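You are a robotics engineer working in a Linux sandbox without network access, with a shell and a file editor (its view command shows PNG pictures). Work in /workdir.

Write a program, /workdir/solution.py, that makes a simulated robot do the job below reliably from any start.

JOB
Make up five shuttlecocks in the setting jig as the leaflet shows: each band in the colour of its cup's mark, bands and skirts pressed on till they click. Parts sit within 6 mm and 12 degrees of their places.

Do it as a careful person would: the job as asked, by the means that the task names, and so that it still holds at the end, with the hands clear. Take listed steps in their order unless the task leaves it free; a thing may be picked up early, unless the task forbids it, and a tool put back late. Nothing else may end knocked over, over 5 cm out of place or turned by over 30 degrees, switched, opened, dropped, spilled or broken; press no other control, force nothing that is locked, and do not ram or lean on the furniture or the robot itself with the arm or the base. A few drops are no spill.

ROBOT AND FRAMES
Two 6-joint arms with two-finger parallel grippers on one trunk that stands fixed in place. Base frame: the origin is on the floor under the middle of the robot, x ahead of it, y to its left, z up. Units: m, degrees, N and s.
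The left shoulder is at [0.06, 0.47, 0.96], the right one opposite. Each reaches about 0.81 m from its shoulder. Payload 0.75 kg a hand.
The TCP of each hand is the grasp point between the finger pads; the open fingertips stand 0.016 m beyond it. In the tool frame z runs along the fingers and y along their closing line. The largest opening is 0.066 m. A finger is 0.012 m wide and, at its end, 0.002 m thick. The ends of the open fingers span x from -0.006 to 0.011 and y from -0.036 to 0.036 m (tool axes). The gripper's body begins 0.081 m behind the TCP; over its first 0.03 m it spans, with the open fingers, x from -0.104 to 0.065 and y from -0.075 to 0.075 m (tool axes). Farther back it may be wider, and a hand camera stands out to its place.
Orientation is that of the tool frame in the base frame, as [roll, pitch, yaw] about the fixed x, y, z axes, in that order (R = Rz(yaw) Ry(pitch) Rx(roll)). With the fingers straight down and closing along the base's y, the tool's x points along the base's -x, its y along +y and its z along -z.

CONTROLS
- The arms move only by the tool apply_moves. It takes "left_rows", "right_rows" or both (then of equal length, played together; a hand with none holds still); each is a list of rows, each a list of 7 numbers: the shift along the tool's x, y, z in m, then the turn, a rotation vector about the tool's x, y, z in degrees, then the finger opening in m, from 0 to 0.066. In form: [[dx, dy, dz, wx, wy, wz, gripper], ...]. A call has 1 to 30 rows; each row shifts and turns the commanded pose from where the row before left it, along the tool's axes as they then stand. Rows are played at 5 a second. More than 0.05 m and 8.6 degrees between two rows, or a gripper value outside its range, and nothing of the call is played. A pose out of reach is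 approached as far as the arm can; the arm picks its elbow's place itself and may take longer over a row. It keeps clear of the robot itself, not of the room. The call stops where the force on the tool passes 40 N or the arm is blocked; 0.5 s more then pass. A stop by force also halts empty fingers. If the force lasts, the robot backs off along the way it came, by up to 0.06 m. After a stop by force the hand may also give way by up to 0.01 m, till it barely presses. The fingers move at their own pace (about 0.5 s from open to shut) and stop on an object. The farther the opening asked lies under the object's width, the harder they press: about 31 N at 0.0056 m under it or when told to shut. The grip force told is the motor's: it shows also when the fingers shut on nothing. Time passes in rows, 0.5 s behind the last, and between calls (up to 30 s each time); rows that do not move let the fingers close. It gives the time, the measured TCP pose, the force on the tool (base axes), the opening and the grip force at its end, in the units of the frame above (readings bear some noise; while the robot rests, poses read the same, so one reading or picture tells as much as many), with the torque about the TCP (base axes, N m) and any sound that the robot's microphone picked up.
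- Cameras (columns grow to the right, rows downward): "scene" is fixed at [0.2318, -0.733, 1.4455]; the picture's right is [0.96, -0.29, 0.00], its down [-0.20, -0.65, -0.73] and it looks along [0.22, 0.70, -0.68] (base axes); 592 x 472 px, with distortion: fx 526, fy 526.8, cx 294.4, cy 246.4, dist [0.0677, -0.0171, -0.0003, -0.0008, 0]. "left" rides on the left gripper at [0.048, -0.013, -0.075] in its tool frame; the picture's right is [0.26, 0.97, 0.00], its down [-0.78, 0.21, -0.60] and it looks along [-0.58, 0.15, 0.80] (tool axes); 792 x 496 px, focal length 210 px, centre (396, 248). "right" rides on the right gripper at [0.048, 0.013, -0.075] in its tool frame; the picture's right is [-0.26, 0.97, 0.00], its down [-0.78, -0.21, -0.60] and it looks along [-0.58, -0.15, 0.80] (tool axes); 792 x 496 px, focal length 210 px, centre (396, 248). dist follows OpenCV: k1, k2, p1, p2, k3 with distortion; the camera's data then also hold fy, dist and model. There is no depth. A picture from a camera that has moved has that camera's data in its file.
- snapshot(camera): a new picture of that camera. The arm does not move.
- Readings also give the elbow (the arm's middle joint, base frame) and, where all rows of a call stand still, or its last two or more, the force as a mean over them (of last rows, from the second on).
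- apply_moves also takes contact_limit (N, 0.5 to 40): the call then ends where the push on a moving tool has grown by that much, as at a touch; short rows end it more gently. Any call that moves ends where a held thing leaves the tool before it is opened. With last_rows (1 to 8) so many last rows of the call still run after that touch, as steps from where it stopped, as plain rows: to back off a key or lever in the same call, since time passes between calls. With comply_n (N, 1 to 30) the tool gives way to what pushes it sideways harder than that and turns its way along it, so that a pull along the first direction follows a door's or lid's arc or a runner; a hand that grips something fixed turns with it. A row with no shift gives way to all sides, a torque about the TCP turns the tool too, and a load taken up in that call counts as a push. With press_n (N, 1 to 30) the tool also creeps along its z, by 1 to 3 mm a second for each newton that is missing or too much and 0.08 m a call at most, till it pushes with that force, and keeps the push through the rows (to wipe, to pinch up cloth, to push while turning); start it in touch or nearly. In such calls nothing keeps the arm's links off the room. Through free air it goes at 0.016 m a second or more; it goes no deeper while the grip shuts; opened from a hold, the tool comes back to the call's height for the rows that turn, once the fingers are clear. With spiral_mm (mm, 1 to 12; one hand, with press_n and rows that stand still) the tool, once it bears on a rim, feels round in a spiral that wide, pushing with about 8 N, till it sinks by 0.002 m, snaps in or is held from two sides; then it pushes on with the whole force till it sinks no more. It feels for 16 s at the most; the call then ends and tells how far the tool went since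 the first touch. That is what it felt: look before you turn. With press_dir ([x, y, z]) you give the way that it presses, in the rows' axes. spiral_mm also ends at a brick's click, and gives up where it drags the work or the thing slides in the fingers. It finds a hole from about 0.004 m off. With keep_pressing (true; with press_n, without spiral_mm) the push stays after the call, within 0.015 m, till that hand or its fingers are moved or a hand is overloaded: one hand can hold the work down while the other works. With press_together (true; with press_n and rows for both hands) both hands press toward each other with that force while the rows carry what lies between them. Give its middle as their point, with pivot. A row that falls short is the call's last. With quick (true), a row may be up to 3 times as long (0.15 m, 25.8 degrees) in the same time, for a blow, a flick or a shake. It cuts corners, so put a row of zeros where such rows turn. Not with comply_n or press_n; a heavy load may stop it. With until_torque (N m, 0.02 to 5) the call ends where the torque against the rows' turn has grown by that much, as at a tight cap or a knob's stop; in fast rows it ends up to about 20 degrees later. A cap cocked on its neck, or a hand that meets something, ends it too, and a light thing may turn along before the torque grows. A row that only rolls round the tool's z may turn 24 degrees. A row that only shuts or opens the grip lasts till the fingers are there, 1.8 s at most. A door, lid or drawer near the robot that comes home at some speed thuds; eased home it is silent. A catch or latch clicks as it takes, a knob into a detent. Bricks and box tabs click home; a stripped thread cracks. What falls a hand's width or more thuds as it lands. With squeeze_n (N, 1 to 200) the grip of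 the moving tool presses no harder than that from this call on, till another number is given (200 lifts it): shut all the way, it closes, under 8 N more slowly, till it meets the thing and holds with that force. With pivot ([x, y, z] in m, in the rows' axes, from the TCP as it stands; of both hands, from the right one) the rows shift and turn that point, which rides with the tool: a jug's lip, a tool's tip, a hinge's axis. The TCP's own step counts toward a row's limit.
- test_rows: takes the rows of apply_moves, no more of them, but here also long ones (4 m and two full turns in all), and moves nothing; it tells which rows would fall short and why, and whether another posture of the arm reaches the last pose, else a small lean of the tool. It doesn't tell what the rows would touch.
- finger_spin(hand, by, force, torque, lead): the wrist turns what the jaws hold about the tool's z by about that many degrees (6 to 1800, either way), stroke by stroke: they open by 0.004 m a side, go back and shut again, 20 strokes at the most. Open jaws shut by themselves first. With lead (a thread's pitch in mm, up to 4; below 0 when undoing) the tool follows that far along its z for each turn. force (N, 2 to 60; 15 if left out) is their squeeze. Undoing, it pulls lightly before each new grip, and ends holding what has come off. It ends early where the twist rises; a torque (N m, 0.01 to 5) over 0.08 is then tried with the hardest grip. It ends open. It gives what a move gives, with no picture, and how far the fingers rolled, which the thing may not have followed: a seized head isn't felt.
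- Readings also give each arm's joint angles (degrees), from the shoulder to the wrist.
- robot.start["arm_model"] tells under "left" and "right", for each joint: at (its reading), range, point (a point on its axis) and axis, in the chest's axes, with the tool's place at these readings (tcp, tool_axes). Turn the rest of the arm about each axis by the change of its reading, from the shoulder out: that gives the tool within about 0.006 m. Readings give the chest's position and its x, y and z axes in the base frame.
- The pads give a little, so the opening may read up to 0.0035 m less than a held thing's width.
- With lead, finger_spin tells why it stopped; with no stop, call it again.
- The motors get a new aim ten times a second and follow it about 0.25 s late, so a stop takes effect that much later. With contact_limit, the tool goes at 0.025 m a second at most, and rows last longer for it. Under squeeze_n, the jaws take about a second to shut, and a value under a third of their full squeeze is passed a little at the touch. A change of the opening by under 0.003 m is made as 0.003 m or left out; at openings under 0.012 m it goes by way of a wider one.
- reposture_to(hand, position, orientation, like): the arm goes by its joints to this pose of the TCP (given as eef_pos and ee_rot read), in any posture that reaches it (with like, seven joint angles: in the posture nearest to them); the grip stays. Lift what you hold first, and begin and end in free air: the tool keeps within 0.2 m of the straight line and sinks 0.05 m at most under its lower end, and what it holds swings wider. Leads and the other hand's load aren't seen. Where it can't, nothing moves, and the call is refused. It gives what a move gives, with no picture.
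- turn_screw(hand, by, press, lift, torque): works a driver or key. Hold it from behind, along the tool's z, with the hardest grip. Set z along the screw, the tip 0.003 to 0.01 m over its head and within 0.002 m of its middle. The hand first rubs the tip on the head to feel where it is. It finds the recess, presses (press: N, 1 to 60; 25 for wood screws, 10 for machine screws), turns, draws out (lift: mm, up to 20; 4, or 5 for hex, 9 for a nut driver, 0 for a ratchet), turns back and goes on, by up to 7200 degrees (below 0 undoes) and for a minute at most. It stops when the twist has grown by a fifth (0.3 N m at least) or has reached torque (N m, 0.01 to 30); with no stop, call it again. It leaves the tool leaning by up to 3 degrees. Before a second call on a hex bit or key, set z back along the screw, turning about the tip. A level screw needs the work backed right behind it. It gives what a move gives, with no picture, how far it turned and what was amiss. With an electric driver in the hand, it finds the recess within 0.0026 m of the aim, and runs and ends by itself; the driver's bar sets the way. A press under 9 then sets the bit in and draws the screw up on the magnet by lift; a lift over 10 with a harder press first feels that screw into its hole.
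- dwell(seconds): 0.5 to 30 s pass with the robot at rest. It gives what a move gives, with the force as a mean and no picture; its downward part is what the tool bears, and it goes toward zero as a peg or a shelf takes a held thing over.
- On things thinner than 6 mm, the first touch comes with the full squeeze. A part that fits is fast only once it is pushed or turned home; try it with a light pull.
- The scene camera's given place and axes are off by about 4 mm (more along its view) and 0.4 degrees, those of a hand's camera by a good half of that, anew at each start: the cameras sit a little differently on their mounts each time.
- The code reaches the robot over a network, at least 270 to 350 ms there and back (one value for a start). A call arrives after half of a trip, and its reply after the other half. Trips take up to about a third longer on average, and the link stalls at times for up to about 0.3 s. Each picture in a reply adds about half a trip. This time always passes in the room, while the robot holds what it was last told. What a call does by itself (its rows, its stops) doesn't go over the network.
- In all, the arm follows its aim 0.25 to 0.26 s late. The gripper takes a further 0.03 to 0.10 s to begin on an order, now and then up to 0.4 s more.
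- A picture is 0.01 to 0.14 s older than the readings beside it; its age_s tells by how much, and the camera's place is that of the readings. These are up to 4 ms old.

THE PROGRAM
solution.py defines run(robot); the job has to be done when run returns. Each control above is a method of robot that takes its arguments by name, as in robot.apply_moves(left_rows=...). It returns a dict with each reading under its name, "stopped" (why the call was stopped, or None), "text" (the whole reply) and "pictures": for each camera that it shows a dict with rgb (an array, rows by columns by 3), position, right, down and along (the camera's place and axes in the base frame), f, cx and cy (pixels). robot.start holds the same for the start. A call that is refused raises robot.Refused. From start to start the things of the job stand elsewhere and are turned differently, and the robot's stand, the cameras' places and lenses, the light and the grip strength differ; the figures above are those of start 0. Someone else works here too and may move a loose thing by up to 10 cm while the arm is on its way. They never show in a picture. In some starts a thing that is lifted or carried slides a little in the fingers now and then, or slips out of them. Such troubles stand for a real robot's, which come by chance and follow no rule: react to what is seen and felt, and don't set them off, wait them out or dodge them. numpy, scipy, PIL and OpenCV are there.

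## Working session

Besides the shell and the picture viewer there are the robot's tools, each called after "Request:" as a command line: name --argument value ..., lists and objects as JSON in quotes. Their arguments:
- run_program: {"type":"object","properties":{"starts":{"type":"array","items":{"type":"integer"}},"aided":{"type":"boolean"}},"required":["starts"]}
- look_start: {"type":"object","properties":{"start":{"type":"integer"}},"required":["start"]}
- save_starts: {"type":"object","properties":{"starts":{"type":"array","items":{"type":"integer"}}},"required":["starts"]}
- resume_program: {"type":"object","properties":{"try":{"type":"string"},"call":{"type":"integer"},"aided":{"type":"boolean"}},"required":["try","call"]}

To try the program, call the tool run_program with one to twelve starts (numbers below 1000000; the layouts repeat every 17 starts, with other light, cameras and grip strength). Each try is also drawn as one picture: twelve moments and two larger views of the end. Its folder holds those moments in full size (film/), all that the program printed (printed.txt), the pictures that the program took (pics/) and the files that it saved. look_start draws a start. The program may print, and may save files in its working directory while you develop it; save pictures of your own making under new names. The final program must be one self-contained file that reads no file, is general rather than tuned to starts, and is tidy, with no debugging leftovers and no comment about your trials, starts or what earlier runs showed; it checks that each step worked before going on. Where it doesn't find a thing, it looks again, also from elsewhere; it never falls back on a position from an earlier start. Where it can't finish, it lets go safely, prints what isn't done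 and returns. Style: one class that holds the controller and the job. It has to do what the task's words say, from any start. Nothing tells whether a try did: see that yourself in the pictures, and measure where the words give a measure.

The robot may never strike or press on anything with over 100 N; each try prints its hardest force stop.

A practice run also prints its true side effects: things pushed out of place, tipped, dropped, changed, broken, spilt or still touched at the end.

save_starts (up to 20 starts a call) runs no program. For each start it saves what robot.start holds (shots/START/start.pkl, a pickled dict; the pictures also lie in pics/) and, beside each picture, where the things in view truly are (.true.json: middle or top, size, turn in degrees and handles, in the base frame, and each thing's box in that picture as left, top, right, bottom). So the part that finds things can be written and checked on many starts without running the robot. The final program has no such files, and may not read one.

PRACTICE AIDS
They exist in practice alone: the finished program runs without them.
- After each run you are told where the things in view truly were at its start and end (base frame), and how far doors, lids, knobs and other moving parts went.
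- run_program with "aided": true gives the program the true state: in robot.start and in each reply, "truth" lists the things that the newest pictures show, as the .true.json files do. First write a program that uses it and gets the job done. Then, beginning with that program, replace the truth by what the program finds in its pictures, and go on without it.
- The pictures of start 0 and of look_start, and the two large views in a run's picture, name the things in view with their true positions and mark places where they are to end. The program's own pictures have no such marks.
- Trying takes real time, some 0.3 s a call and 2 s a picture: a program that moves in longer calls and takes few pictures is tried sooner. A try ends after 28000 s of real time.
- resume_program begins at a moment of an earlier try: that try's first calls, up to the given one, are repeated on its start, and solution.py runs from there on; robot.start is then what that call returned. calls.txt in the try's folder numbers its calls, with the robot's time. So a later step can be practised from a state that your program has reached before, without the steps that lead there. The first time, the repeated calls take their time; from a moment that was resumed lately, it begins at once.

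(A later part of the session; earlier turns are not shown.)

```bash
cd /workdir && ls && wc -l src/*.py dev/x*.py && cat mk.sh && cat src/a_geom.py src/b_model.py
```

```text
__pycache__
at.sh
dev
lg.sh
mk.sh
old
pics
runs
shots
solution.py
src
start0
sum.sh
tools_truth.py
  130 src/a_geom.py
  124 src/b_model.py
  276 src/c_vision.py
  116 src/d_plan.py
  251 src/e_core.py
  168 src/f_find.py
  104 src/g_route.py
  137 src/h_work.py
   17 dev/x1.py
   21 dev/x2.py
   38 dev/x3.py
   54 dev/x4.py
    9 dev/x5.py
    3 dev/x6.py
   15 dev/x7.py
   85 dev/x_base.py
 1548 total
#!/bin/sh
cd /workdir
if [ -n "$1" ]; then cat src/[a-y]_*.py dev/x_base.py dev/$1.py > solution.py; else cat src/*.py > solution.py; fi
python -m py_compile solution.py
"""Makes up five shuttlecocks in the setting jig: cork, band, skirt, then the cone.

Lengths are in mm, angles in radians and poses are 4 x 4 matrices, or stacks of them. The job is planned in the
station's frame: its origin lies on the table in line with the cork and band trays, x points to the jig, z up.
"""
import re
from collections import Counter
from copy import copy
from types import SimpleNamespace

import cv2
import numpy as np
from numpy.linalg import inv as inverse
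from scipy.spatial.transform import Rotation

DEG = np.pi / 180
UP = np.array([0., 0., 1.])


# ---------------------------------------------------------------- poses and kinematics

SHOULDER = {'left': np.array([60., 470., 960.]), 'right': np.array([60., -470., 960.])}
UPPER_ARM, FOREARM, HAND = 305.85, 300., 199.7
OPEN = 66.


def turn(vector):
    return cv2.Rodrigues(np.array(vector, float))[0]


def in_plane(first, second, angle):
    axes = np.tile(np.eye(3), (*np.shape(angle), 1, 1))
    axes[..., first, first] = axes[..., second, second] = np.cos(angle)
    axes[..., second, first], axes[..., first, second] = np.sin(angle), -np.sin(angle)
    return axes


def about_y(angle):
    return in_plane(2, 0, angle)


def about_z(angle):
    return in_plane(0, 1, angle)


def pose(place=(0, 0, 0), axes=np.eye(3)):
    result = np.zeros((*np.broadcast_shapes(np.shape(place)[:-1], axes.shape[:-2]), 4, 4))
    result[..., :3, :3], result[..., :3, 3], result[..., 3, 3] = axes, place, 1
    return result


def apply(frame, points):
    place = frame[..., None, :3, 3] if frame.ndim > 2 else frame[:3, 3]
    return np.asarray(points, float) @ frame[..., :3, :3].swapaxes(-1, -2) + place


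def lifted(frame, height):
    return pose(np.multiply.outer(height, UP)) @ frame


def tilt_of(frame):
    return np.arccos(np.clip(frame[2, 2], -1, 1))


def nudge(step):
    """The pose that shifts by step[:3] and turns by the rotation vector step[3:]."""
    return pose(step[:3], turn(step[3:]))


def between(first, second):
    """The shift and the turn from one pose to another, in the axes that both are given in."""
    turned = Rotation.from_matrix(second[:3, :3] @ first[:3, :3].T).as_rotvec()
    return np.r_[second[:3, 3] - first[:3, 3], turned]


def carried_along(frame, before, after):
    """Moves a frame as a round thing has moved from one pose to another, leaving out any spin about its axis."""
    return pose(after[:3, 3], turn(np.cross(before[:3, 2], after[:3, 2]))) @ pose(-before[:3, 3]) @ frame


def length(vectors):
    return np.linalg.norm(vectors, axis=-1)


def apart(first, second):
    """How far two poses lie from each other as seen from above."""
    return length(first[..., :2, 3] - second[..., :2, 3])


def unit(vectors):
    return vectors / np.maximum(length(vectors), 1e-9)[..., None]


def spread(*sigmas):
    return np.diag(np.square(np.hstack(sigmas), dtype=float))


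def lattice(*values):
    """All combinations of the values, one to a row."""
    return np.stack(np.meshgrid(*values, indexing='ij'), -1).reshape(-1, len(values)).astype(float)


def forward(joints):
    """The tool's pose from the shoulder."""
    waist, shoulder, elbow, roll, pitch, spin = np.moveaxis(joints, -1, 0)
    upper = about_z(waist) @ about_y(shoulder)
    fore = upper @ about_y(elbow)
    axes = fore @ about_z(roll) @ about_y(pitch) @ about_z(spin)
    return pose(UPPER_ARM * upper[..., 2] + FOREARM * fore[..., 2] + HAND * axes[..., 2], axes)


def backward(tool):
    """The joints for a pose from the shoulder; the elbow is never stretched out straight."""
    x, y, z = np.moveaxis(tool[..., :3, 3] - HAND * tool[..., :3, 2], -1, 0)
    elbow = np.arccos(np.clip((x * x + y * y + z * z - UPPER_ARM ** 2 - FOREARM ** 2) / (2 * UPPER_ARM * FOREARM), -.9, .975))
    shoulder = np.arctan2(np.hypot(x, y), z) - np.arctan2(FOREARM * np.sin(elbow), UPPER_ARM + FOREARM * np.cos(elbow))
    waist = np.arctan2(y, x)
    rest = about_y(-shoulder - elbow) @ about_z(-waist) @ tool[..., :3, :3]
    roll, pitch = np.arctan2(rest[..., 1, 2], rest[..., 0, 2]), np.arccos(np.clip(rest[..., 2, 2], -1, 1))
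    rest = about_y(-pitch) @ about_z(-roll) @ rest
    return np.stack([waist, shoulder, elbow, roll, pitch, np.arctan2(rest[..., 1, 0], rest[..., 0, 0])], -1)


def weight_on(joints):
    """How much of the arm's weight each joint bears, on a scale of about one."""
    _, upper, elbow, roll, pitch, _ = np.moveaxis(joints, -1, 0)
    sine, cosine = np.sin(upper + elbow), np.cos(upper + elbow)
    fore = .7 * sine + .2 * (sine * np.cos(pitch) + cosine * np.cos(roll) * np.sin(pitch))
    return np.stack([0 * fore, np.sin(upper) + fore, fore, -sine * np.sin(roll) * np.sin(pitch),
                     cosine * np.sin(pitch) + sine * np.cos(roll) * np.cos(pitch), 0 * fore], -1)


# ---------------------------------------------------------------- what the station, the parts and the hand are like

def circles(profile, count=32):
    """Points round the z axis at each (radius, height) of a profile."""
    angles = np.arange(count) * 2 * np.pi / count
    radius, height = np.array(profile, float).T[..., None]
    return np.stack([radius * np.cos(angles), radius * np.sin(angles), height + 0 * angles], -1).reshape(-1, 3)


def walk(corners, stride):
    """Points along a line through the corners, at most a stride apart."""
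    return np.concatenate([np.linspace(start, end, int(length(np.subtract(end, start)) / stride) + 2)[:-1]
                           for start, end in zip(corners, corners[1:])] + [corners[-1:]])


def revolved(*profile):
    """Points all over a round thing."""
    return circles(walk(profile, 2), int(3 * max(profile)[0]))


def loft(stride, *sections):
    """Points all over a block that runs through rectangles, each given as (z, x from, x to, y from, y to)."""
    points, levels = [], walk(sections, 1.3 * stride)
    for number, (z, *sides) in enumerate(levels):
        xs, ys = (np.linspace(low, high, int((high - low) / stride) + 2) for low, high in (sides[:2], sides[2:]))
        ends = number in (0, len(levels) - 1)
        points += [lattice(xs, ys, z)] if ends else [lattice(xs, sides[2:], z), lattice(sides[:2], ys, z)]
    return np.concatenate(points)


TABLE_HEIGHT = 740.
CUPS = [(130, y) for y in (188, 104, 20, -64, -148)]
CUP = revolved((0, 8), (13.3, 8), (13.3, 22.8), (17.5, 22.8))
COLOURS = ('red', 'green', 'blue')
# Plates: middle, half size, height of the top and of the edge that faces a camera, colour, colour around.
PLATES = [((130, 20), (39.9, 199.9), 6.1, 4.6, 'pale', 'table'), ((0, 120), (24, 125), 4, .3, 'tray', 'table'),
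          ((0, -170), (24, 125), 4, .3, 'tray', 'table'), ((110, 350), (114, 66), 4, .3, 'tray', 'table')]
MARKS = [((x + side, y), (6.9, 19.9), 6.9, 6.9, 'mark', 'pale') for x, y in CUPS for side in (29, -29)]
LEAFLET = np.array([(0, -210, 0), (0, 210, 0), (148, 210, 257), (148, -210, 257), (200, 210, 0), (200, -210, 0)], float)

# The parts are round, and profiles give (radius, height) from a part's foot up.
# pieces: the convex pieces that make its outline, each with how far its colour goes inward; slop: how ragged that is.
# rings: circles on it, as radius (below zero round a hole), height, both layers, depth, slop and shading.
# seats: its places on the tray; holder: their shape. Its foot is at seated there and at fitted in the jig, and from
# entry above that it has to be in line.
KINDS = {
    'cork': SimpleNamespace(
        shape=revolved((0, 0), (4, 0), (11, 5.5), (13, 12), (13, 17), (12, 22.6), (0, 22.6)), height=22.6,
        pieces=[(6, [(4, -1.5), (8.3, .9), (11, 3.9), (12.4, 6.9), (13, 10.9), (13, 16.7), (11.7, 22)])], colour='cork',
        slop=.3, rings=[(11.4, 22, 'tan', 'not tan', 5, .8, -1), (-6, 22, 'tan', 'dark', 5, .1, 0)],
        seats=[(0, y) for y in (216, 168, 120, 72, 24)], holder=revolved((0, 6), (12, 6), (12, 11), (14.5, 11)),
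        seated=6., fitted=8.4, entry=10., pressed=None, blur=(1.4, 4), lying=(90, 30, 60, 180), size=26., bulk=12.),
    'band': SimpleNamespace(
        shape=revolved((13, 0), (13, 5.7)), height=5.7,
        pieces=[], colour='mark', rings=[(12.5, 2.85, None, None, 3, .2, 0)],
        seats=[(0, y) for y in (-74, -122, -170, -218, -266)], holder=revolved((0, 19), (10, 19), (10, 16), (13, 16)),
        seated=16., fitted=25., entry=6., pressed=(23, 5.7), blur=(3.5, 12), lying=(30, 90), size=20., bulk=3.),
    'skirt': SimpleNamespace(
        shape=revolved((0, 0), (5.5, 0), (5.5, 5.2), (12.8, 5.2), (33, 64), (31, 67)), height=67.,
        pieces=[(20, [(12.8, 5.2), (31.2, 55), (33, 64), (31, 67)])], colour='pale', slop=.8,
        rings=[(14.5, 18, 'thread', 'thread', 3, .1, 0), (18.25, 30.2, 'thread', 'thread', 3, .1, 0)],
        seats=[(65, 308), (155, 308), (20, 392), (110, 392), (200, 392)],
        holder=revolved((0, 7), (8, 7), (8, 12), (15, 12)), seated=7., fitted=25.6, entry=5.2, pressed=(48, 60), blur=(.5, 1), lying=(72, 180), size=60., bulk=52.),
    'cone': SimpleNamespace(
        shape=revolved((0, 0), (14, 0), (18.4, 15), (3.6, 15), (3.6, 50), (8.3, 50), (8.3, 69.5), (0, 69.5)), height=69.5,
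        pieces=[(18, [(14, 0), (18.4, 15)]), (4, [(3.6, 15), (3.6, 50)]), (8, [(8.3, 50), (8.3, 69.5)])], colour='orange',
        slop=.2, rings=[], seats=[], holder=None, seated=0., fitted=42., entry=6., pressed=None, blur=(1.5, 3), lying=(101, 74), size=40., bulk=12.)}
# The leaflet's order: the first shuttlecock on its own, then the other four, one kind of part after the other.
# The tall parts begin at the end that is farthest from where they are kept.
STEPS = [(kind, 0) for kind in KINDS] + [(kind, 5 - cup if kind == 'skirt' else cup) for kind in KINDS for cup in range(1, 5)]

# Colours as log(G / R) and log(B / G), counted from the table's, and how far they may stray.
HUES = {'table': (0, 0, .2), 'tray': (0, .5, .35), 'pale': (-.29, .24, .22), 'red': (-1.6, .25, .9),
        'green': (.7, -.4, .65), 'blue': (.45, .9, .6), 'orange': (-1.1, -.8, .8), 'tan': (-.55, -.05, .3)}
LAYERS = [*HUES, 'mark', 'cork', 'dark', 'thread']

HAND_CAMERA = {'left': pose((47.6, -12.25, -74.87), about_z(-14.83 * DEG) @ about_y(-36.63 * DEG) @ about_z(90 * DEG)),
               'right': pose((47.58, 11.98, -74.36), about_z(14.84 * DEG) @ about_y(-36.63 * DEG) @ about_z(90 * DEG))}
# The finger on the tool's +y side, counted from its pad: its crisp edges, and the corners of a hull round it.
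FINGER_EDGES = [((-2.9, .27, 12.65), (-23.03, 5.79, -43.85), 24), ((5.1, .03, 16.11), (.55, -.03, 16.02), 4),
                ((15.74, 17.85, -21.53), (8.83, 3.84, 11.83), 16)]
FINGER_HULL = np.array([(-2, 0, 16), (8, 0, 16), (8, 2.1, 16), (-2, 2.1, 16), (-26, 6.4, -51), (29, 6, -51),
                        (17, 20, -25), (-15, 27, -40), (19, 27, -38)], float)
FINGERTIPS = np.array([2.8, 0, 16])
FINGER_ROOT = lattice((-27, 29), (6, 27), (-48, -74))
PALM = lattice((-116, 25), (-100, 100), (-74, -110))
FINGER = loft(6, (16, -2, 8, 0, 2), (-40, -22, 26, 5, 27), (-74, -27, 29, 6, 27))
BODY = np.concatenate([loft(10, (-74, -41, 27, -77, 77), (-110, -41, 27, -77, 77)),
                       loft(10, (-70, 27, 66, -25, 25), (-111, 27, 66, -25, 25)),
                       loft(10, (-90, -116, -41, -23, 23), (-140, -116, -41, -23, 23)),
                       loft(16, (-110, -35, 35, -35, 35), (-230, -35, 35, -35, 35))])


def hand_shape(opening):
    finger = FINGER + (0, opening / 2, 0)
    return np.concatenate([finger, finger * (1, -1, 1), BODY])


def hand_hulls(opening):
    """What its own camera sees of a hand."""
    return [PALM] + [(hull + (0, opening / 2, 0)) * (1, side, 1) for hull in (FINGER_HULL, FINGER_ROOT) for side in (1, -1)]


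def layer(name):
    """The index of a colour layer of a picture; 'not red' stands for all that isn't red."""
    return LAYERS.index(name[4:]) + len(LAYERS) if name.startswith('not ') else LAYERS.index(name)


def station_edges():
    """Points along the plates' edges: x, y, both heights, outward direction, depth of the plate, both layers."""
    rows = []
    for middle, half, top, facing, inside, outside in PLATES + MARKS:
        for out in np.array([(1, 0), (-1, 0), (0, 1), (0, -1)]):
            along = abs(out[::-1])
            count = int(along @ half)
            for part in (np.arange(count) + 1) / (count + 1) * 2 - 1:
                rows.append([*(middle + (out + part * along) * half), top, facing, *out, abs(out) @ half,
                             layer(inside), layer(outside)])
    return np.array(rows)


STATION_EDGES = station_edges()
```

```bash
cd /workdir && cat src/c_vision.py
```

```text
# ---------------------------------------------------------------- pictures

def develop(picture, table=None):
    """Turns a picture into a pinhole view with soft colour layers; table is the table's hue, if it is known."""
    focal = np.array([picture['f'], picture.get('fy', picture['f'])])
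    centre = np.array([picture['cx'], picture['cy']]) - .5
    rgb = np.asarray(picture['rgb'], np.float32)
    if 'dist' in picture:
        lens = np.array([[focal[0], 0, centre[0]], [0, focal[1], centre[1]], [0, 0, 1]])
        rgb = cv2.undistort(rgb, lens, np.array(picture['dist'], float))
    rgb = cv2.GaussianBlur(rgb, (0, 0), .8)
    red, green, blue = cv2.split(np.log(rgb + 4))
    first, second = green - red, blue - green
    bare = (first - second > .25) & (first > 0) & (second < .1) & (rgb[..., 1] > 45)
    if table is not None:
        bare &= np.hypot(first - table[0], second - table[1]) < .15
    if bare.sum() > 3000:
        table = [float(np.median(channel[bare][::7])) for channel in (first, second, rgb[..., 1])]
    table = table or [.29, -.24, 120.]
    first, second = first - table[0], second - table[1]
    light = np.maximum(np.maximum(rgb[..., 0], rgb[..., 1]), rgb[..., 2]) / table[2]
    lit = np.clip((light - .25) / .15, 0, 1)
    maps = {name: np.clip(2 - 2 / stray * cv2.magnitude(first - a, second - b), 0, 1) * lit
            for name, (a, b, stray) in HUES.items()}
    maps['mark'] = np.maximum(np.maximum(maps['red'], maps['green']), maps['blue'])
    maps['tan'] = np.maximum(maps['tan'], (rgb[..., 0] > 238) & (rgb[..., 2] < rgb[..., 1] - 12) & (maps['orange'] < .5))
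    maps['cork'] = np.minimum(maps['pale'] + maps['tan'] + (rgb.min(2) > 225), 1)
    maps['dark'] = np.clip((.65 - light) / .15, 0, 1)
    maps['thread'] = np.minimum(light / 2, 1)
    return SimpleNamespace(rgb=rgb, light=light, layers=np.array([maps[name] for name in LAYERS]), table=table,
                           focal=focal, centre=centre, clear=np.pad(np.ones(np.subtract(light.shape, 2), np.uint8), 1))


def project(view, points):
    """The pixels of points that are given in the camera's frame."""
    return points[..., :2] / np.maximum(points[..., 2:], 1.) * view.focal + view.centre


def fill_hull(mask, pixels, value=1):
    corners = cv2.convexHull(np.round(np.clip(pixels, -9000, 9000) * 8).astype(np.int32))
    cv2.fillConvexPoly(mask, corners, value, cv2.LINE_8, 3)


def covered(view, clouds):
    """A view in which nothing is looked for within the hulls of these sets of points."""
    mask = np.zeros_like(view.clear)
    for points in clouds:
        points = apply(inverse(view.pose), points)
        if points[:, 2].max() > 5:
            fill_hull(mask, project(view, points[points[:, 2] > 5]))
    return SimpleNamespace(**{**vars(view), 'clear': view.clear & ~cv2.dilate(mask, np.ones((5, 5), np.uint8))})


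def cells(view, pixels):
    return tuple(np.clip(pixels[..., 1 - axis] + .5, 0, view.clear.shape[axis] - 1).astype(int) for axis in (0, 1))


def visible(view, pixels):
    return view.clear[cells(view, pixels)]


def share(view, pixels, layers):
    """How far the pixels belong to the given layers; zero outside the picture and where it is covered."""
    row, column = cells(view, pixels)
    return abs((layers >= len(LAYERS)) - view.layers[layers % len(LAYERS), row, column]) * view.clear[row, column]


def pixels_of(view, points):
    """The pixels of points that are given in the station's frame."""
    return project(view, apply(inverse(view.pose), points))


def sample(image, pixels):
    return cv2.remap(image, pixels.astype(np.float32), None, cv2.INTER_LINEAR, borderMode=cv2.BORDER_REPLICATE)


def pixel_motion(view, frame, points):
    """The pixels of points that ride on a frame, and how they move when that frame is nudged."""
    seen = apply(frame, points)
    depth = np.maximum(seen[:, 2], 1.)[:, None, None]
    shift = (frame[:2, :3] - seen[:, :2, None] / depth * frame[2, :3]) * view.focal[:, None] / depth
    return project(view, seen), np.concatenate([shift, np.cross(points[:, None], shift)], 2)


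def edge_set(view, frame, points, along, inside, outside, depth=50., slop=.1, shaded=0):
    """Describes the edge points that lie in the picture; seen along an edge, its inside is to the right.

    depth tells how far the inside colour goes on and slop how well the edge is known, both in mm. shaded is 1
    where shadows may fall outside the edge, and -1 where they may lie inside it.
    """
    pixels, motion = pixel_motion(view, frame, points)
    distance = apply(frame, points)[:, 2]
    keep = (distance > 20) & (abs(pixels - view.centre) < view.centre + 20).all(1)
    normal = unit(np.einsum('nij,nj->ni', motion[:, :, :3], along)[:, ::-1] * (1, -1))
    scale = view.focal[0] / np.maximum(distance, 1)
    fields = dict(inside=inside, outside=outside, depth=depth * scale, sigma=np.hypot(.6, slop * scale), shaded=shaded)
    return SimpleNamespace(points=points[keep], pixels=pixels[keep], motion=motion[keep], normal=normal[keep],
                           **{name: np.broadcast_to(value, keep.shape)[keep] for name, value in fields.items()})


def margins(edges, most=2.5):
    """How far to both sides of the edges their colours are judged."""
    rings = np.isin(edges.outside, [layer(colour) for colour in COLOURS])
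    return np.where(rings, edges.depth + 1.5, np.clip(edges.depth, 1.5, most))[:, None] * edges.normal


def agreement(view, pixels, out, inside, outside):
    """How well the colours either side of the pixels suit an edge.

    A cork also stands out by being brighter, a thread is brighter than both its sides, and a band is a line of colour.
    """
    inner, outer = share(view, pixels - out, inside), share(view, pixels + out, outside)
    lines, bright = inside == outside, np.isin(inside, [layer('cork'), layer('tan')])
    if not (lines | bright).any():
        return inner * outer
    within, upon, without = (share(view, pixels + side * out, layer('thread')) for side in (-1, 0, 1))
    thread = np.clip(12 * (upon - np.maximum(within, without)), 0, 1)
    band = share(view, pixels, inside) * (1 - outer) * (1 - inner / 2)
    cork = inner * np.maximum(outer, np.clip(9.3 - 10 * without / (within + 1e-3), 0, 1))
    return np.select([inside == layer('thread'), lines, bright], [thread, band, cork], inner * outer) * (within * without > 0)


def find_edges(view, edges, reach):
    """How many pixels outward each edge truly lies, and whether it was found."""
    rings = (edges.inside == edges.outside) & (edges.inside != layer('thread'))
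    reach += int(edges.depth[rings].max(initial=0))
    steps = np.arange(-reach - 4, reach + 4.1, .5)
    line = edges.pixels[:, None] + steps[:, None] * edges.normal[:, None]
    aside = edges.normal[:, None, ::-1] * (1., -1.)
    each, index = np.arange(len(line)), np.arange(8, len(steps) - 8)
    match = agreement(view, line[:, index], margins(edges)[:, None], edges.inside[:, None], edges.outside[:, None])
    nearest = index[(match - .01 * abs(steps[index])).argmax(1)]
    match = match * (abs(index - nearest[:, None]) < 10)
    at = np.clip(np.round(match @ index / np.maximum(match.sum(1), 1e-6)).astype(int), index[0], index[-1])
    found = match[each, at - index[0]] > .4
    if rings.all():
        near = abs(steps - steps[at, None]) <= edges.depth[:, None] + 2
        colour = sample(view.layers[edges.inside[0]], line) * near
        return colour @ steps / (colour.sum(1) + 1e-6), found & (visible(view, line) >= near).all(1)
    colours = sample(view.rgb, line) + sample(view.rgb, line + aside) + sample(view.rgb, line - aside)
    within, without = colours[each, at - 5], colours[each, at + 5]
    shadow = unit(np.where(edges.shaded[:, None] > 0, without, within)) * abs(edges.shaded[:, None])
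    contrast = without - within
    contrast = contrast - shadow * (contrast * shadow).sum(1, keepdims=True)
    level = np.einsum('nsc,nc->ns', colours, contrast)
    slope = np.pad(level[:, 4:] - level[:, :-4], ((0, 0), (2, 2)))
    threads, level = edges.inside == layer('thread'), colours.sum(2)
    slope[threads, 3:-3] = (2 * level[:, 3:-3] - level[:, 6:] - level[:, :-6])[threads]
    at = np.where(abs(np.arange(len(steps)) - at[:, None]) <= 4, slope, -np.inf).argmax(1)
    before, peak, after = slope[each, at - 1], slope[each, at], slope[each, at + 1]
    found &= (peak >= before) & (peak >= after) & (edges.depth > 3)
    return steps[at] + np.clip(.25 * (before - after) / np.minimum(before - 2 * peak + after, -1e-6), -.5, .5), found


def rough_fit(sights, doubt, outline):
    """Searches the likely nudges of a frame for the one that puts the right colours on both sides of its edges."""
    random = np.random.default_rng(0)
    step, scatter, weight = np.zeros(6), doubt, inverse(doubt)
    for count, margin in ((2500, 10), (800, 7), (600, 5), (500, 4), (500, 3)):
        sets = [outline(view, frame @ nudge(step)) for view, frame in sights]
        motion = np.concatenate([edges.motion for edges in sets] or [[]])
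        if not len(motion) or np.percentile(np.einsum('nij,jk,nik->n', motion, doubt, motion), 80) ** .5 < .6 * margin:
            continue
        some = slice(None, None, 1 + len(motion) // 350)
        tries = random.standard_normal((count, 6)) @ np.linalg.cholesky(scatter).T
        tries[0] = 0
        score = -.5 * ((tries + step) @ weight * (tries + step)).sum(1)
        for (view, _), edges in zip(sights, sets):
            pixels = edges.pixels[some] + np.tensordot(tries, edges.motion[some], (1, 2))
            score += agreement(view, pixels, margins(edges, margin)[some], edges.inside[some], edges.outside[some]).sum(1)
        best = tries[np.argsort(-score)[:25]]
        step, scatter = step + best[0], (best - best[0]).T @ (best - best[0]) / len(best) + .003 * doubt
    return step


def fit(sights, doubt, outline):
    """Finds the nudge that lays an outline onto pictures, and the doubt that is left about it.

    Each sight is a view together with the pose that the outline's frame is believed to have in its camera.
    """
    step, weight = rough_fit(sights, doubt, outline), inverse(doubt)
    for reach in (5, 3, 2, 2):
        table = []
        for view, frame in sights:
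            edges = outline(view, frame @ nudge(step))
            if len(edges.pixels) >= 5:
                offset, found = find_edges(view, edges, reach)
                rows = np.c_[np.einsum('ni,nij->nj', edges.normal, edges.motion), offset] / edges.sigma[:, None]
                table.append(np.c_[rows, found, visible(view, edges.pixels) * (found | (edges.depth > 3))])
        if not table:
            return SimpleNamespace(step=np.zeros(6), doubt=doubt, hits=0, shown=0, quality=0.)
        table, change = np.concatenate(table), np.zeros(6)
        rows, (offset, found, shown) = table[:, :6], table[:, 6:].T
        for width in (reach, reach, 1.5, 1., .8, .8):
            trust = found / (1 + ((offset - rows @ change) / width) ** 2)
            known = rows.T @ (rows * trust[:, None]) + weight
            change = np.linalg.solve(known, rows.T @ (trust * offset) - weight @ step)
        step = step + change
    hits = found @ (abs(offset - rows @ change) < 1.5)
    return SimpleNamespace(step=step, doubt=inverse(known), hits=int(hits), shown=int(shown.sum()), quality=hits / (shown.sum() + 5))


def likeness(views, outline, places, margin=2.5):
    """For poses that lie close together: how much of the outline is borne out, and how many of its points show."""
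    borne, shown = np.zeros((2, len(places)))
    for view in views:
        frames = inverse(view.pose) @ places
        edges = outline(view, frames[len(frames) // 2])
        pixels, out = project(view, apply(frames, edges.points)), margins(edges, margin)
        borne += agreement(view, pixels, out, edges.inside, edges.outside).sum(1)
        shown += (visible(view, pixels + out) & visible(view, pixels - out)).sum(1)
    return borne / (shown + 10), shown


def station_outline(tool):
    """The station's edges as they ride on a frame whose pose in the station is believed to be tool."""
    def outline(view, frame):
        eye = tool @ inverse(frame)
        ends = [project(view, apply(inverse(eye), STATION_EDGES[:, :3] + STATION_EDGES[:, [5, 4, 4]] * (way, -way, 0)))
                for way in (1, -1)]
        table = STATION_EDGES[np.arange(len(STATION_EDGES)) * .618034 % 1 < length(ends[0] - ends[1]) / 5]
        facing = ((eye[:2, 3] - table[:, :2]) * table[:, 4:6]).sum(1) > 0
        side = facing & (table[:, 2] != table[:, 3])
        points = np.c_[table[:, :2], np.where(facing, table[:, 3], table[:, 2])]
        out = np.c_[table[:, 4:6], np.zeros(len(table))]
        slant = length(np.cross(unit(eye[:3, 3] - points), out))
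        return edge_set(view, frame, apply(inverse(tool), points), np.cross(out, UP) @ tool[:3, :3], table[:, 7].astype(int),
                        table[:, 8].astype(int), table[:, 6] * slant, np.where(side, 1., .3), np.where(side, -1, 1))
    return outline


def finger_outline(opening):
    points, along = [], []
    for side in (1, -1):
        for start, end, count in FINGER_EDGES:
            points += list((np.linspace(start, end, count) + (0, opening / 2, 0)) * (1, side, 1))
            along += count * [np.subtract(start, end) * (1, side, 1) * side]
    return lambda view, frame: edge_set(view, frame, np.array(points), np.array(along), layer('dark'), layer('not dark'))


def part_outline(kind, colour=None, floor=-1.):
    """The edges and lines that a part shows above a height, as they ride on its own frame."""
    model = KINDS[kind]
    pieces = [(circles(profile), depth) for depth, profile in model.pieces]

    def outline(view, frame):
        hulls, rows, eye = [], [], inverse(frame)[:3, 3]
        for points, depth in pieces:
            pixels = project(view, apply(frame, points))
            order = cv2.convexHull(pixels.astype(np.float32), returnPoints=False)[:, 0]
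            order = np.r_[order, order[0]]
            hulls.append((points[order], pixels[order], depth))
        for points, pixels, depth in hulls:
            walked = np.r_[0, np.cumsum(length(np.diff(pixels, axis=0)) + 1e-6)]
            stops = np.linspace(0, walked[-1], int(np.clip(walked[-1] / 2.5, 4, 120)), endpoint=False)
            spots = np.transpose([np.interp(stops, walked, column) for column in points.T])
            keep, seen = spots[:, 2] > floor, project(view, apply(frame, spots))
            for _, corners, _ in hulls:
                if corners is not pixels:
                    normals = unit(np.diff(corners, axis=0)[:, ::-1] * (1, -1))
                    keep &= (seen @ normals.T - (corners[1:] * normals).sum(1)).max(1) > 3
            along = np.diff(points, axis=0)[np.searchsorted(walked, stops, 'right') - 1]
            look = layer(model.colour), layer('not ' + model.colour), depth, model.slop, 0
            rows.append(np.c_[spots, along, np.tile(look, (len(spots), 1))][keep])
        for radius, height, inside, outside, *look in model.rings:
            sight = eye - height * UP
            if inside == 'tan' and unit(sight)[2] < .25 or inside == 'thread' and length(sight) > view.focal[0]:
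                continue
            spots = circles([(radius, height)], int(np.clip(3.5 * abs(radius) * view.focal[0] / length(sight), 4, 72)))
            look = layer(inside or colour), layer(outside or colour), *look
            rows.append(np.c_[spots, np.sign(radius) * np.cross(spots, UP), np.tile(look, (len(spots), 1))])
        rows = np.concatenate(rows)
        return edge_set(view, frame, rows[:, :3], rows[:, 3:6], *rows[:, 6:8].T.astype(int), *rows[:, 8:].T)
    return outline
```

```bash
cd /workdir && cat src/d_plan.py src/e_core.py
```

```text
# ---------------------------------------------------------------- heights, grasps and postures

CELL = 2
GROUND = lattice(np.arange(-160, 700, CELL), np.arange(-720, 720, CELL), 0).reshape(-1, 1440 // CELL, 3)
# The arms work within these joint angles, well away from their stops and from a straight elbow or wrist.
LOWEST, HIGHEST = np.array([(-130, -20, 27, -100, 22, -160), (130, 79.5, 138, 100, 118, 160)]) * DEG
SPINS = pose(axes=about_z(np.arange(0, 360, 12) * DEG))
# Prices weigh one way of doing a thing against another: one more putting down, and coming within a margin of a thing.
RELAY_PRICE = 4.
MARGINS = ((2, np.inf), (6, 3), (12, 1))


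def under(points):
    """The cells of a height map that lie under points."""
    return tuple(np.clip((points[..., axis] - GROUND[0, 0, axis]) / CELL + .5, 0, GROUND.shape[axis] - 1).astype(int)
                 for axis in (0, 1))


def heaped(heights, clouds):
    heights = heights.copy()
    for points in clouds:
        np.maximum.at(heights, under(points), points[:, 2])
    return heights


def widened(image, by):
    return cv2.dilate(image, cv2.getStructuringElement(cv2.MORPH_ELLIPSE, (2 * (by // CELL) + 1,) * 2))


def with_margins(heights):
    return [widened(heights, margin) for margin, _ in MARGINS]


def gap(heights, points):
    return (points[..., 2] - heights[under(points)]).min(-1)


def station_heights():
    heights = np.zeros(GROUND.shape[:2], np.float32)
    for middle, half, top, *_ in PLATES:
        heights[(abs(GROUND[..., :2] - middle) <= half).all(-1)] = top
    return heaped(heights, [CUP + (*cup, 0) for cup in CUPS]
                  + [kind.holder + (*seat, 0) for kind in KINDS.values() for seat in kind.seats])


def in_jig(kind, cup):
    return pose((*CUPS[cup], KINDS[kind].fitted))


def seats_for(kind):
    return [pose((*seat, KINDS[kind].seated)) for seat in KINDS[kind].seats]


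def body(part):
    return apply(part.pose, KINDS[part.kind].shape)


def middle(part):
    return apply(part.pose, KINDS[part.kind].bulk * UP)


def resting(heights, kind, spots, axes):
    """The poses of a part that is turned this way and let down with its middle over each spot."""
    places = pose(np.c_[spots, np.zeros(len(spots))], axes) @ pose(-KINDS[kind].bulk * UP)
    return lifted(places, -gap(heights, apply(places, KINDS[kind].shape[::7])))


def settled(heights, kind, place):
    """Rounds a measured pose off to a seat or to standing upright, where it is close to that."""
    centre = place @ pose(KINDS[kind].bulk * UP)
    if tilt_of(place) > (12 if kind == 'band' else 6) * DEG:
        return place
    seats = [seat for seat in seats_for(kind) if apart(seat, centre) < 2.5]
    upright = seats[0] if seats else resting(heights, kind, centre[None, :2, 3], np.eye(3))[0]
    return upright if abs(upright[2, 3] - place[2, 3]) < 4 else place


def wobble(height, axes, shifts, turns):
    """The doubt about a part that may be shifted and turned along these axes about a point of its own axis."""
    effect = np.kron(np.eye(2), axes)
    effect[:3] += np.cross(height * UP, effect[3:], axisb=0, axisc=0)
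    return effect @ spread(shifts, np.multiply(turns, DEG)) @ effect.T


def grasp(kind, degrees):
    """A way to hold a part across its axis, with the tool leaning from that axis; held is its pose in the tool."""
    tilt, shift = degrees * DEG, 0
    if kind == 'cork':
        height, depth, width, opening, shift = (20.5, 13, 24, 38, 3) if abs(degrees) < 35 else (14, 10, 25, 44, 0)
    elif kind == 'band':
        height, depth, width, opening, shift = 3.4 + 2.2 * abs(np.sin(tilt)), 13, 26.5, 38, 4
    elif kind == 'skirt':
        height, depth, width, opening = (65, 6, 61, OPEN) if abs(degrees) < 110 else (10, 10, 29, 50)
    else:
        height, depth, width, opening = (62, 11, 16, 40) if abs(degrees) < 110 else (11, 10, 35, 52)
    held = pose((2.8 + shift * np.sin(tilt), 0, depth)) @ inverse(pose(height * UP, about_y(np.pi - tilt)))
    return SimpleNamespace(held=held, height=height, width=width, opening=opening, hand=np.r_[hand_shape(opening), hand_shape(width + 9)[:2 * len(FINGER)]],
                           price=min((degrees / 30) ** 2, 1.5), fits=abs(degrees) < (50 if kind == 'cone' else 35))


TILTS = (8, 15, 21, 27, 33, 40, 48, 56, 70, 85, 100, 120, 135, 150)
GRASPS = {kind: [grasp(kind, degrees) for degrees in (0, *TILTS, *np.negative(TILTS)) if kind != 'band' or abs(degrees) < 90]
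          for kind in KINDS}


def strain(joints):
    """How awkward postures are, such as with the wrist low over the robot's base; infinite where an arm isn't to go."""
    room = np.minimum(joints - LOWEST, HIGHEST - joints).min(-1)
    price = (joints[..., 3] / (50 * DEG)) ** 2 + (joints[..., 5] / (90 * DEG)) ** 2 + .4 * np.exp(-abs(room) / (4 * DEG))
    wrist = forward(joints) @ (0, 0, -HAND, 1)
    return np.where(room > 0, price + 8 * ((wrist[..., 0] < 175) & (wrist[..., 2] < 5)), np.inf)


FULL_JIG = [apply(in_jig(kind, cup), KINDS[kind].shape) for kind, cup in STEPS]


# ---------------------------------------------------------------- the controller and the job

# What lies between an arm's readings and its true pose: joint offsets, sag, slack, a nudge of its base, one of its tool.
OFFSETS, SAG, SLACK, BASE, TOOL = (slice(first, first + 6) for first in range(0, 30, 6))
ARM_DOUBT = spread(np.array([1.5, 1, 1, 3.5, 2.5, 2, 0, .4, .5, .3, .4, 0, .05, .08, .08, .2, .25, .1]) * DEG,
                   [12, 12, 6, .4 * DEG, .4 * DEG, DEG, 1, 1, 1, .2 * DEG, .2 * DEG, 0])
# How far a joint's command has to lead it, by: nothing, the weight on it, the way it moves, that way times the weight.
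LEAD = np.array([(0, 0, .15, 0), (0, -.82, .33, .36), (0, -.75, .48, 0),
                 (0, -.3, .13, 0), (0, -.1, .22, 0), (0, 0, .17, 0)]) * DEG
LEAD_SIGMA = np.array([(.03, 0, .05, 0), (.2, .2, .15, .15), (.2, .25, .15, .15),
                       (.08, .2, .06, 0), (.08, .15, .08, .05), (.05, 0, .08, 0)]) * DEG
STILL = np.array([.03, .03, .04, .1, .07, .3]) * DEG
STIFFNESS = np.array([40, 265, 220, 120, 120, 50]) * 1000.
SHOULDER_STOP = 81 * DEG
# The share of its outline that has to be found for a part to count as seen.
SURE = .4
# Where a part is tried, one after the other, until it goes in.
NUDGES = [(0, 0), (0, 0), (1, 0), (-1, 0), (0, 1), (0, -1)]
# The spots that a survey looks at, and the hand's height for each.
SURVEY = [(120, 370, 190), (150, 170, 240), (0, 185, 130), (0, 75, 130), (0, -105, 120), (0, -230, 120), (170, -70, 240),
          (230, -330, 240), (20, -380, 200)]


def lead_terms(joints, way):
    weight = weight_on(joints)
    return np.stack([np.ones_like(weight), weight, way, way * abs(weight)], -1)


class ShuttleJob:
    def __init__(self, robot):
        self.robot = robot
        self.arms = [SimpleNamespace(name=name, errors=np.zeros(30), doubt=ARM_DOUBT, camera=HAND_CAMERA[name], table=None,
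                                     joints=None, opening=OPEN, load=None, parked=False, adrift=False, lead=LEAD.copy(),
                                     lead_doubt=np.array([spread(row) for row in LEAD_SIGMA])) for name in SHOULDER]
        self.station = pose((0, 0, TABLE_HEIGHT))
        self.ground = station_heights()
        self.leaflet = None
        self.marks = []
        self.parts = []
        self.failures = []
        self.clicked = False
        self.note(robot.start)

    # ------------------------------------------------------------ where the hands truly are

    def note(self, reply):
        """Takes over the readings of a reply."""
        self.clicked |= bool(re.search(r'heard:.*(snap|click)', reply['text']))
        for arm in self.arms:
            axes = Rotation.from_euler('xyz', reply[arm.name + '_ee_rot'], degrees=True).as_matrix()
            joints = backward(pose(np.array(reply[arm.name + '_eef_pos']) * 1000 - SHOULDER[arm.name], axes))
            if arm.joints is not None:
                kept = np.ones(30)
                kept[SLACK] = np.exp(-length(joints - arm.joints) / (60 * DEG))
                arm.errors, arm.doubt = arm.errors * kept, arm.doubt * np.outer(kept, kept) + ARM_DOUBT * (1 - kept ** 2)
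            arm.joints, arm.width = joints, reply[arm.name + '_width'] * 1000
        return reply

    def base(self, arm, errors):
        return inverse(self.station) @ pose(SHOULDER[arm.name]) @ nudge(errors[BASE])

    def tool(self, arm, joints=None, errors=None):
        """The tool's true pose in the station, by default for the present readings."""
        joints, errors = arm.joints if joints is None else joints, arm.errors if errors is None else errors
        links = joints + errors[OFFSETS] + errors[SLACK] + errors[SAG] * weight_on(joints)
        return self.base(arm, errors) @ forward(links) @ nudge(errors[TOOL])

    def joints_for(self, arm, tool):
        """The readings at which the tool truly has a pose."""
        errors = arm.errors
        links = backward(inverse(self.base(arm, errors)) @ tool @ inverse(nudge(errors[TOOL])))
        joints = links - errors[OFFSETS] - errors[SLACK]
        return joints - errors[SAG] * weight_on(joints)

    def snapshot(self, arm):
        """A view from a hand's camera, with the fingers marked as covering it."""
        view = develop(self.robot.snapshot(camera=arm.name)['pictures'][arm.name], arm.table)
        arm.table, view.pose = view.table, self.tool(arm) @ arm.camera
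        return covered(view, [apply(self.tool(arm), hull) for hull in hand_hulls(arm.width)])

    def scene(self):
        picture = self.robot.snapshot(camera='scene')['pictures']['scene']
        view = develop(picture)
        axes = np.transpose([picture[axis] for axis in ('right', 'down', 'along')])
        view.pose = inverse(self.station) @ pose(np.array(picture['position']) * 1000, axes)
        return view

    def look(self, arm):
        """Takes a picture and learns from the station's edges in it where the hand truly is."""
        view, tool = self.snapshot(arm), self.tool(arm)
        effect = np.array([between(np.eye(4), inverse(self.tool(arm, errors=arm.errors + 1e-4 * change)) @ tool)
                           for change in np.eye(30)]).T / 1e-4
        doubt = effect @ arm.doubt @ effect.T + spread([.15] * 3, [.07 * DEG] * 3)
        if arm.load:
            arm.load.pose = tool @ arm.held
        bare = covered(view, [body(part)[::5] for part in self.parts])
        match = fit([(bare, inverse(arm.camera))], doubt, station_outline(tool))
        view.placed = match.hits >= 40 and match.quality > .2
        if view.placed:
            gain = arm.doubt @ effect.T @ inverse(doubt)
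            arm.doubt = arm.doubt - gain @ (doubt - match.doubt) @ gain.T
            arm.errors = arm.errors + gain @ match.step
            view.pose = self.tool(arm) @ arm.camera
        arm.view = view
        return view

    def calibrate_camera(self, arm):
        """Finds how the camera sits on the hand from the open fingers in its picture."""
        view = develop(self.robot.snapshot(camera=arm.name)['pictures'][arm.name])
        frame = inverse(HAND_CAMERA[arm.name])
        match = fit([(view, frame)], spread([2.5] * 3, [.2 * DEG] * 3), finger_outline(arm.width))
        if match.quality > .5:
            arm.camera = inverse(frame @ nudge(match.step))
        return match.quality > .5

    # ------------------------------------------------------------ moving

    def reposture(self, arm, command):
        """Goes to a commanded pose through free air; afterwards the arm's command is known for certain."""
        self.note(self.robot.reposture_to(
            hand=arm.name, position=((command[:3, 3] + SHOULDER[arm.name]) / 1000).tolist(),
            orientation=Rotation.from_matrix(command[:3, :3]).as_euler('xyz', degrees=True).tolist()))
        arm.command, arm.adrift = command, False

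    def play(self, arm, commands, **options):
        """Sends commanded poses as rows; tells whether all of them were played."""
        rows = []
        for command in commands:
            step = between(np.eye(4), inverse(arm.command) @ command)
            for pieces in range(int(max(length(step[:3]) / 48, length(step[3:]) / (8.4 * DEG))) + 1, 0, -1):
                step = between(np.eye(4), inverse(arm.command) @ command) / pieces
                shift, degrees = step[:3].round(1), (step[3:] / DEG).round(2)
                rows.append([*(shift / 1000).tolist(), *degrees.tolist(), arm.opening / 1000])
                arm.command = arm.command @ nudge(np.r_[shift, degrees * DEG])
        for first in range(0, len(rows), 30):
            reply = self.note(self.robot.apply_moves(**{arm.name + '_rows': rows[first:first + 30]}, **options))
            if reply['stopped'] or 'approached as far' in reply['text']:
                arm.command, arm.adrift = forward(arm.joints), True
                return False
        return True

    def aim_for(self, arm, joints, way):
        """The commanded joints that bring the true ones to a place as they move this way."""
        return joints + (lead_terms(joints, way) * arm.lead).sum(-1)

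    def learn_lead(self, arm, way, moved):
        """Refines the friction and droop of the joints that have just moved through free air."""
        terms, lead = lead_terms(arm.joints, way), backward(arm.command) - arm.joints
        for joint in np.flatnonzero(moved):
            doubt = arm.lead_doubt[joint] + spread(LEAD_SIGMA[joint] * .06)
            scatter = terms[joint] @ doubt @ terms[joint] + (.12 * DEG) ** 2
            surprise = np.clip(lead[joint] - terms[joint] @ arm.lead[joint], -2 * scatter ** .5, 2 * scatter ** .5)
            gain = doubt @ terms[joint] / scatter
            arm.lead[joint] += gain * surprise
            arm.lead_doubt[joint] = doubt - np.outer(gain, gain) * scatter

    def ramp(self, arm, aim, stride):
        """Commands that lead evenly from the present one to these commanded joints."""
        count = int(length(between(arm.command, forward(aim))[:3]) / stride) + 1
        return list(forward(np.linspace(backward(arm.command), aim, count + 1)[1:]))

    def line(self, arm, start, goal):
        """The joints along a straight line between two true poses."""
        steps = np.linspace(0, 1, 12)[:, None] * between(start, goal)
        return self.joints_for(arm, pose(start[:3, 3] + steps[:, :3], Rotation.from_rotvec(steps[:, 3:]).as_matrix() @ start[:3, :3]))

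    def follow(self, arm, legs, pace):
        """Moves through free air along lines of joints, slowly near their ends and by pace mm a row between."""
        path, ways, arm.trim = [], [], np.zeros(3)
        for leg in legs:
            strides = np.maximum(length(np.diff(forward(leg)[:, :3, 3], axis=0)), 220 * abs(np.diff(leg, axis=0)).max(1))
            walked, stops = np.r_[0, np.cumsum(strides + 1e-6)], [0]
            first, last = 1 if leg is legs[0] else 6, .5 if leg is legs[-1] else 5
            while stops[-1] < walked[-1]:
                stops.append(stops[-1] + min(pace, first + stops[-1], last + (walked[-1] - stops[-1]) / 2))
            path += list(np.transpose([np.interp(stops[1:], walked, joint) for joint in leg.T]))
            change = leg[-1] - leg[0]
            ways += [np.sign(change) * (abs(change) > STILL)] * (len(stops) - 1)
        commands = list(forward(self.aim_for(arm, np.array(path), np.array(ways))))
        wind_up = self.ramp(arm, self.aim_for(arm, arm.joints, ways[0] * (0, .7, .6, 0, .3, 0)), 2.5)
        done = self.play(arm, wind_up + commands + commands[-1:])
        if done:
            self.learn_lead(arm, ways[-1], abs(change) > .5 * DEG)
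        return done

    def move(self, arm, goal, pace=4.):
        return self.follow(arm, [self.line(arm, self.tool(arm), goal)], pace)

    def travel(self, arm, goal):
        """Rises as far as it takes to clear all things, swings across by the joints and comes straight down."""
        start, heights, shape = self.tool(arm), widened(self.heights(arm.load), 14), hand_shape(max(arm.width, arm.opening))
        if arm.load:
            shape = np.r_[shape, apply(arm.held, KINDS[arm.load.kind].shape[::3])]
        for level in range(0, 450, 8):
            high = [lifted(end, max(level - end[2, 3], 0)) for end in (start, goal)]
            across = np.linspace(*self.joints_for(arm, np.array(high)), 40)
            if gap(heights, apply(self.tool(arm, across), shape)).min() > 12:
                break
        rise = [self.line(arm, start, high[0])] if level > start[2, 3] else []
        fall = [self.line(arm, high[1], goal)] if level > goal[2, 3] else []
        return self.follow(arm, rise + [across] + fall, 30)

    def push_step(self, arm, goal, push=0.):
        """A small step toward a true pose, with so many newtons downward on top of it."""
        start, joints = self.tool(arm), self.joints_for(arm, pose(arm.trim) @ goal)
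        way = np.sign(joints - arm.joints) * (abs(joints - arm.joints) > 2 * STILL)
        lever = (forward(joints + 1e-4 * np.eye(6)) - forward(joints))[:, 2, 3] / 1e-4
        aim = self.aim_for(arm, joints, way) - push * lever / STIFFNESS
        aim[1] = min(aim[1], SHOULDER_STOP)
        commands = self.ramp(arm, aim, 1.5)
        done = self.play(arm, commands + 2 * commands[-1:])
        if apart(start, self.tool(arm)) < .3:
            arm.trim = np.clip(arm.trim + between(self.tool(arm), goal)[:3] * (.6, .6, 0), -1.2, 1.2)
        return done

    def descend(self, arm, goal, gate, within):
        """Comes down to gate mm above a pose in small steps, each of which also works off the sideways error."""
        for _ in range(7):
            tool = self.tool(arm)
            above = tool[2, 3] - goal[2, 3]
            if above < gate + 1.2 and apart(tool, goal) < within:
                break
            if not self.push_step(arm, lifted(goal, np.clip(above - .3, gate - .7, max(gate, above - 2.5)))):
                return False
        return True

    def grip(self, arm, opening):
        arm.opening = min(opening, OPEN)
        return self.play(arm, [arm.command] * 2)

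    def lookout(self, arm, bearing, reach, height, tilt):
        """A pose from the shoulder, facing inward by a bearing, in which the hand's camera overlooks the table."""
        heading = about_z(-np.sign(SHOULDER[arm.name][1]) * bearing)
        return pose(heading @ (reach, 0, TABLE_HEIGHT + height - SHOULDER[arm.name][2]), heading @ about_y(np.pi - tilt))

    def park(self, arm):
        """Takes an arm out of the other one's way, high and clear of the work."""
        command = self.lookout(arm, 12 * DEG, 330, 230, 10 * DEG)
        if not (self.travel(arm, self.tool(arm, backward(command))) or self.travel(arm, self.tool(arm, backward(command)))):
            raise RuntimeError(f'the {arm.name} arm is blocked')
        self.reposture(arm, command)
        arm.parked = True

    def use(self, arm):
        """Leaves the table to one arm."""
        for other in self.arms:
            if other is not arm and not other.parked:
                self.park(other)
        arm.parked = False
```

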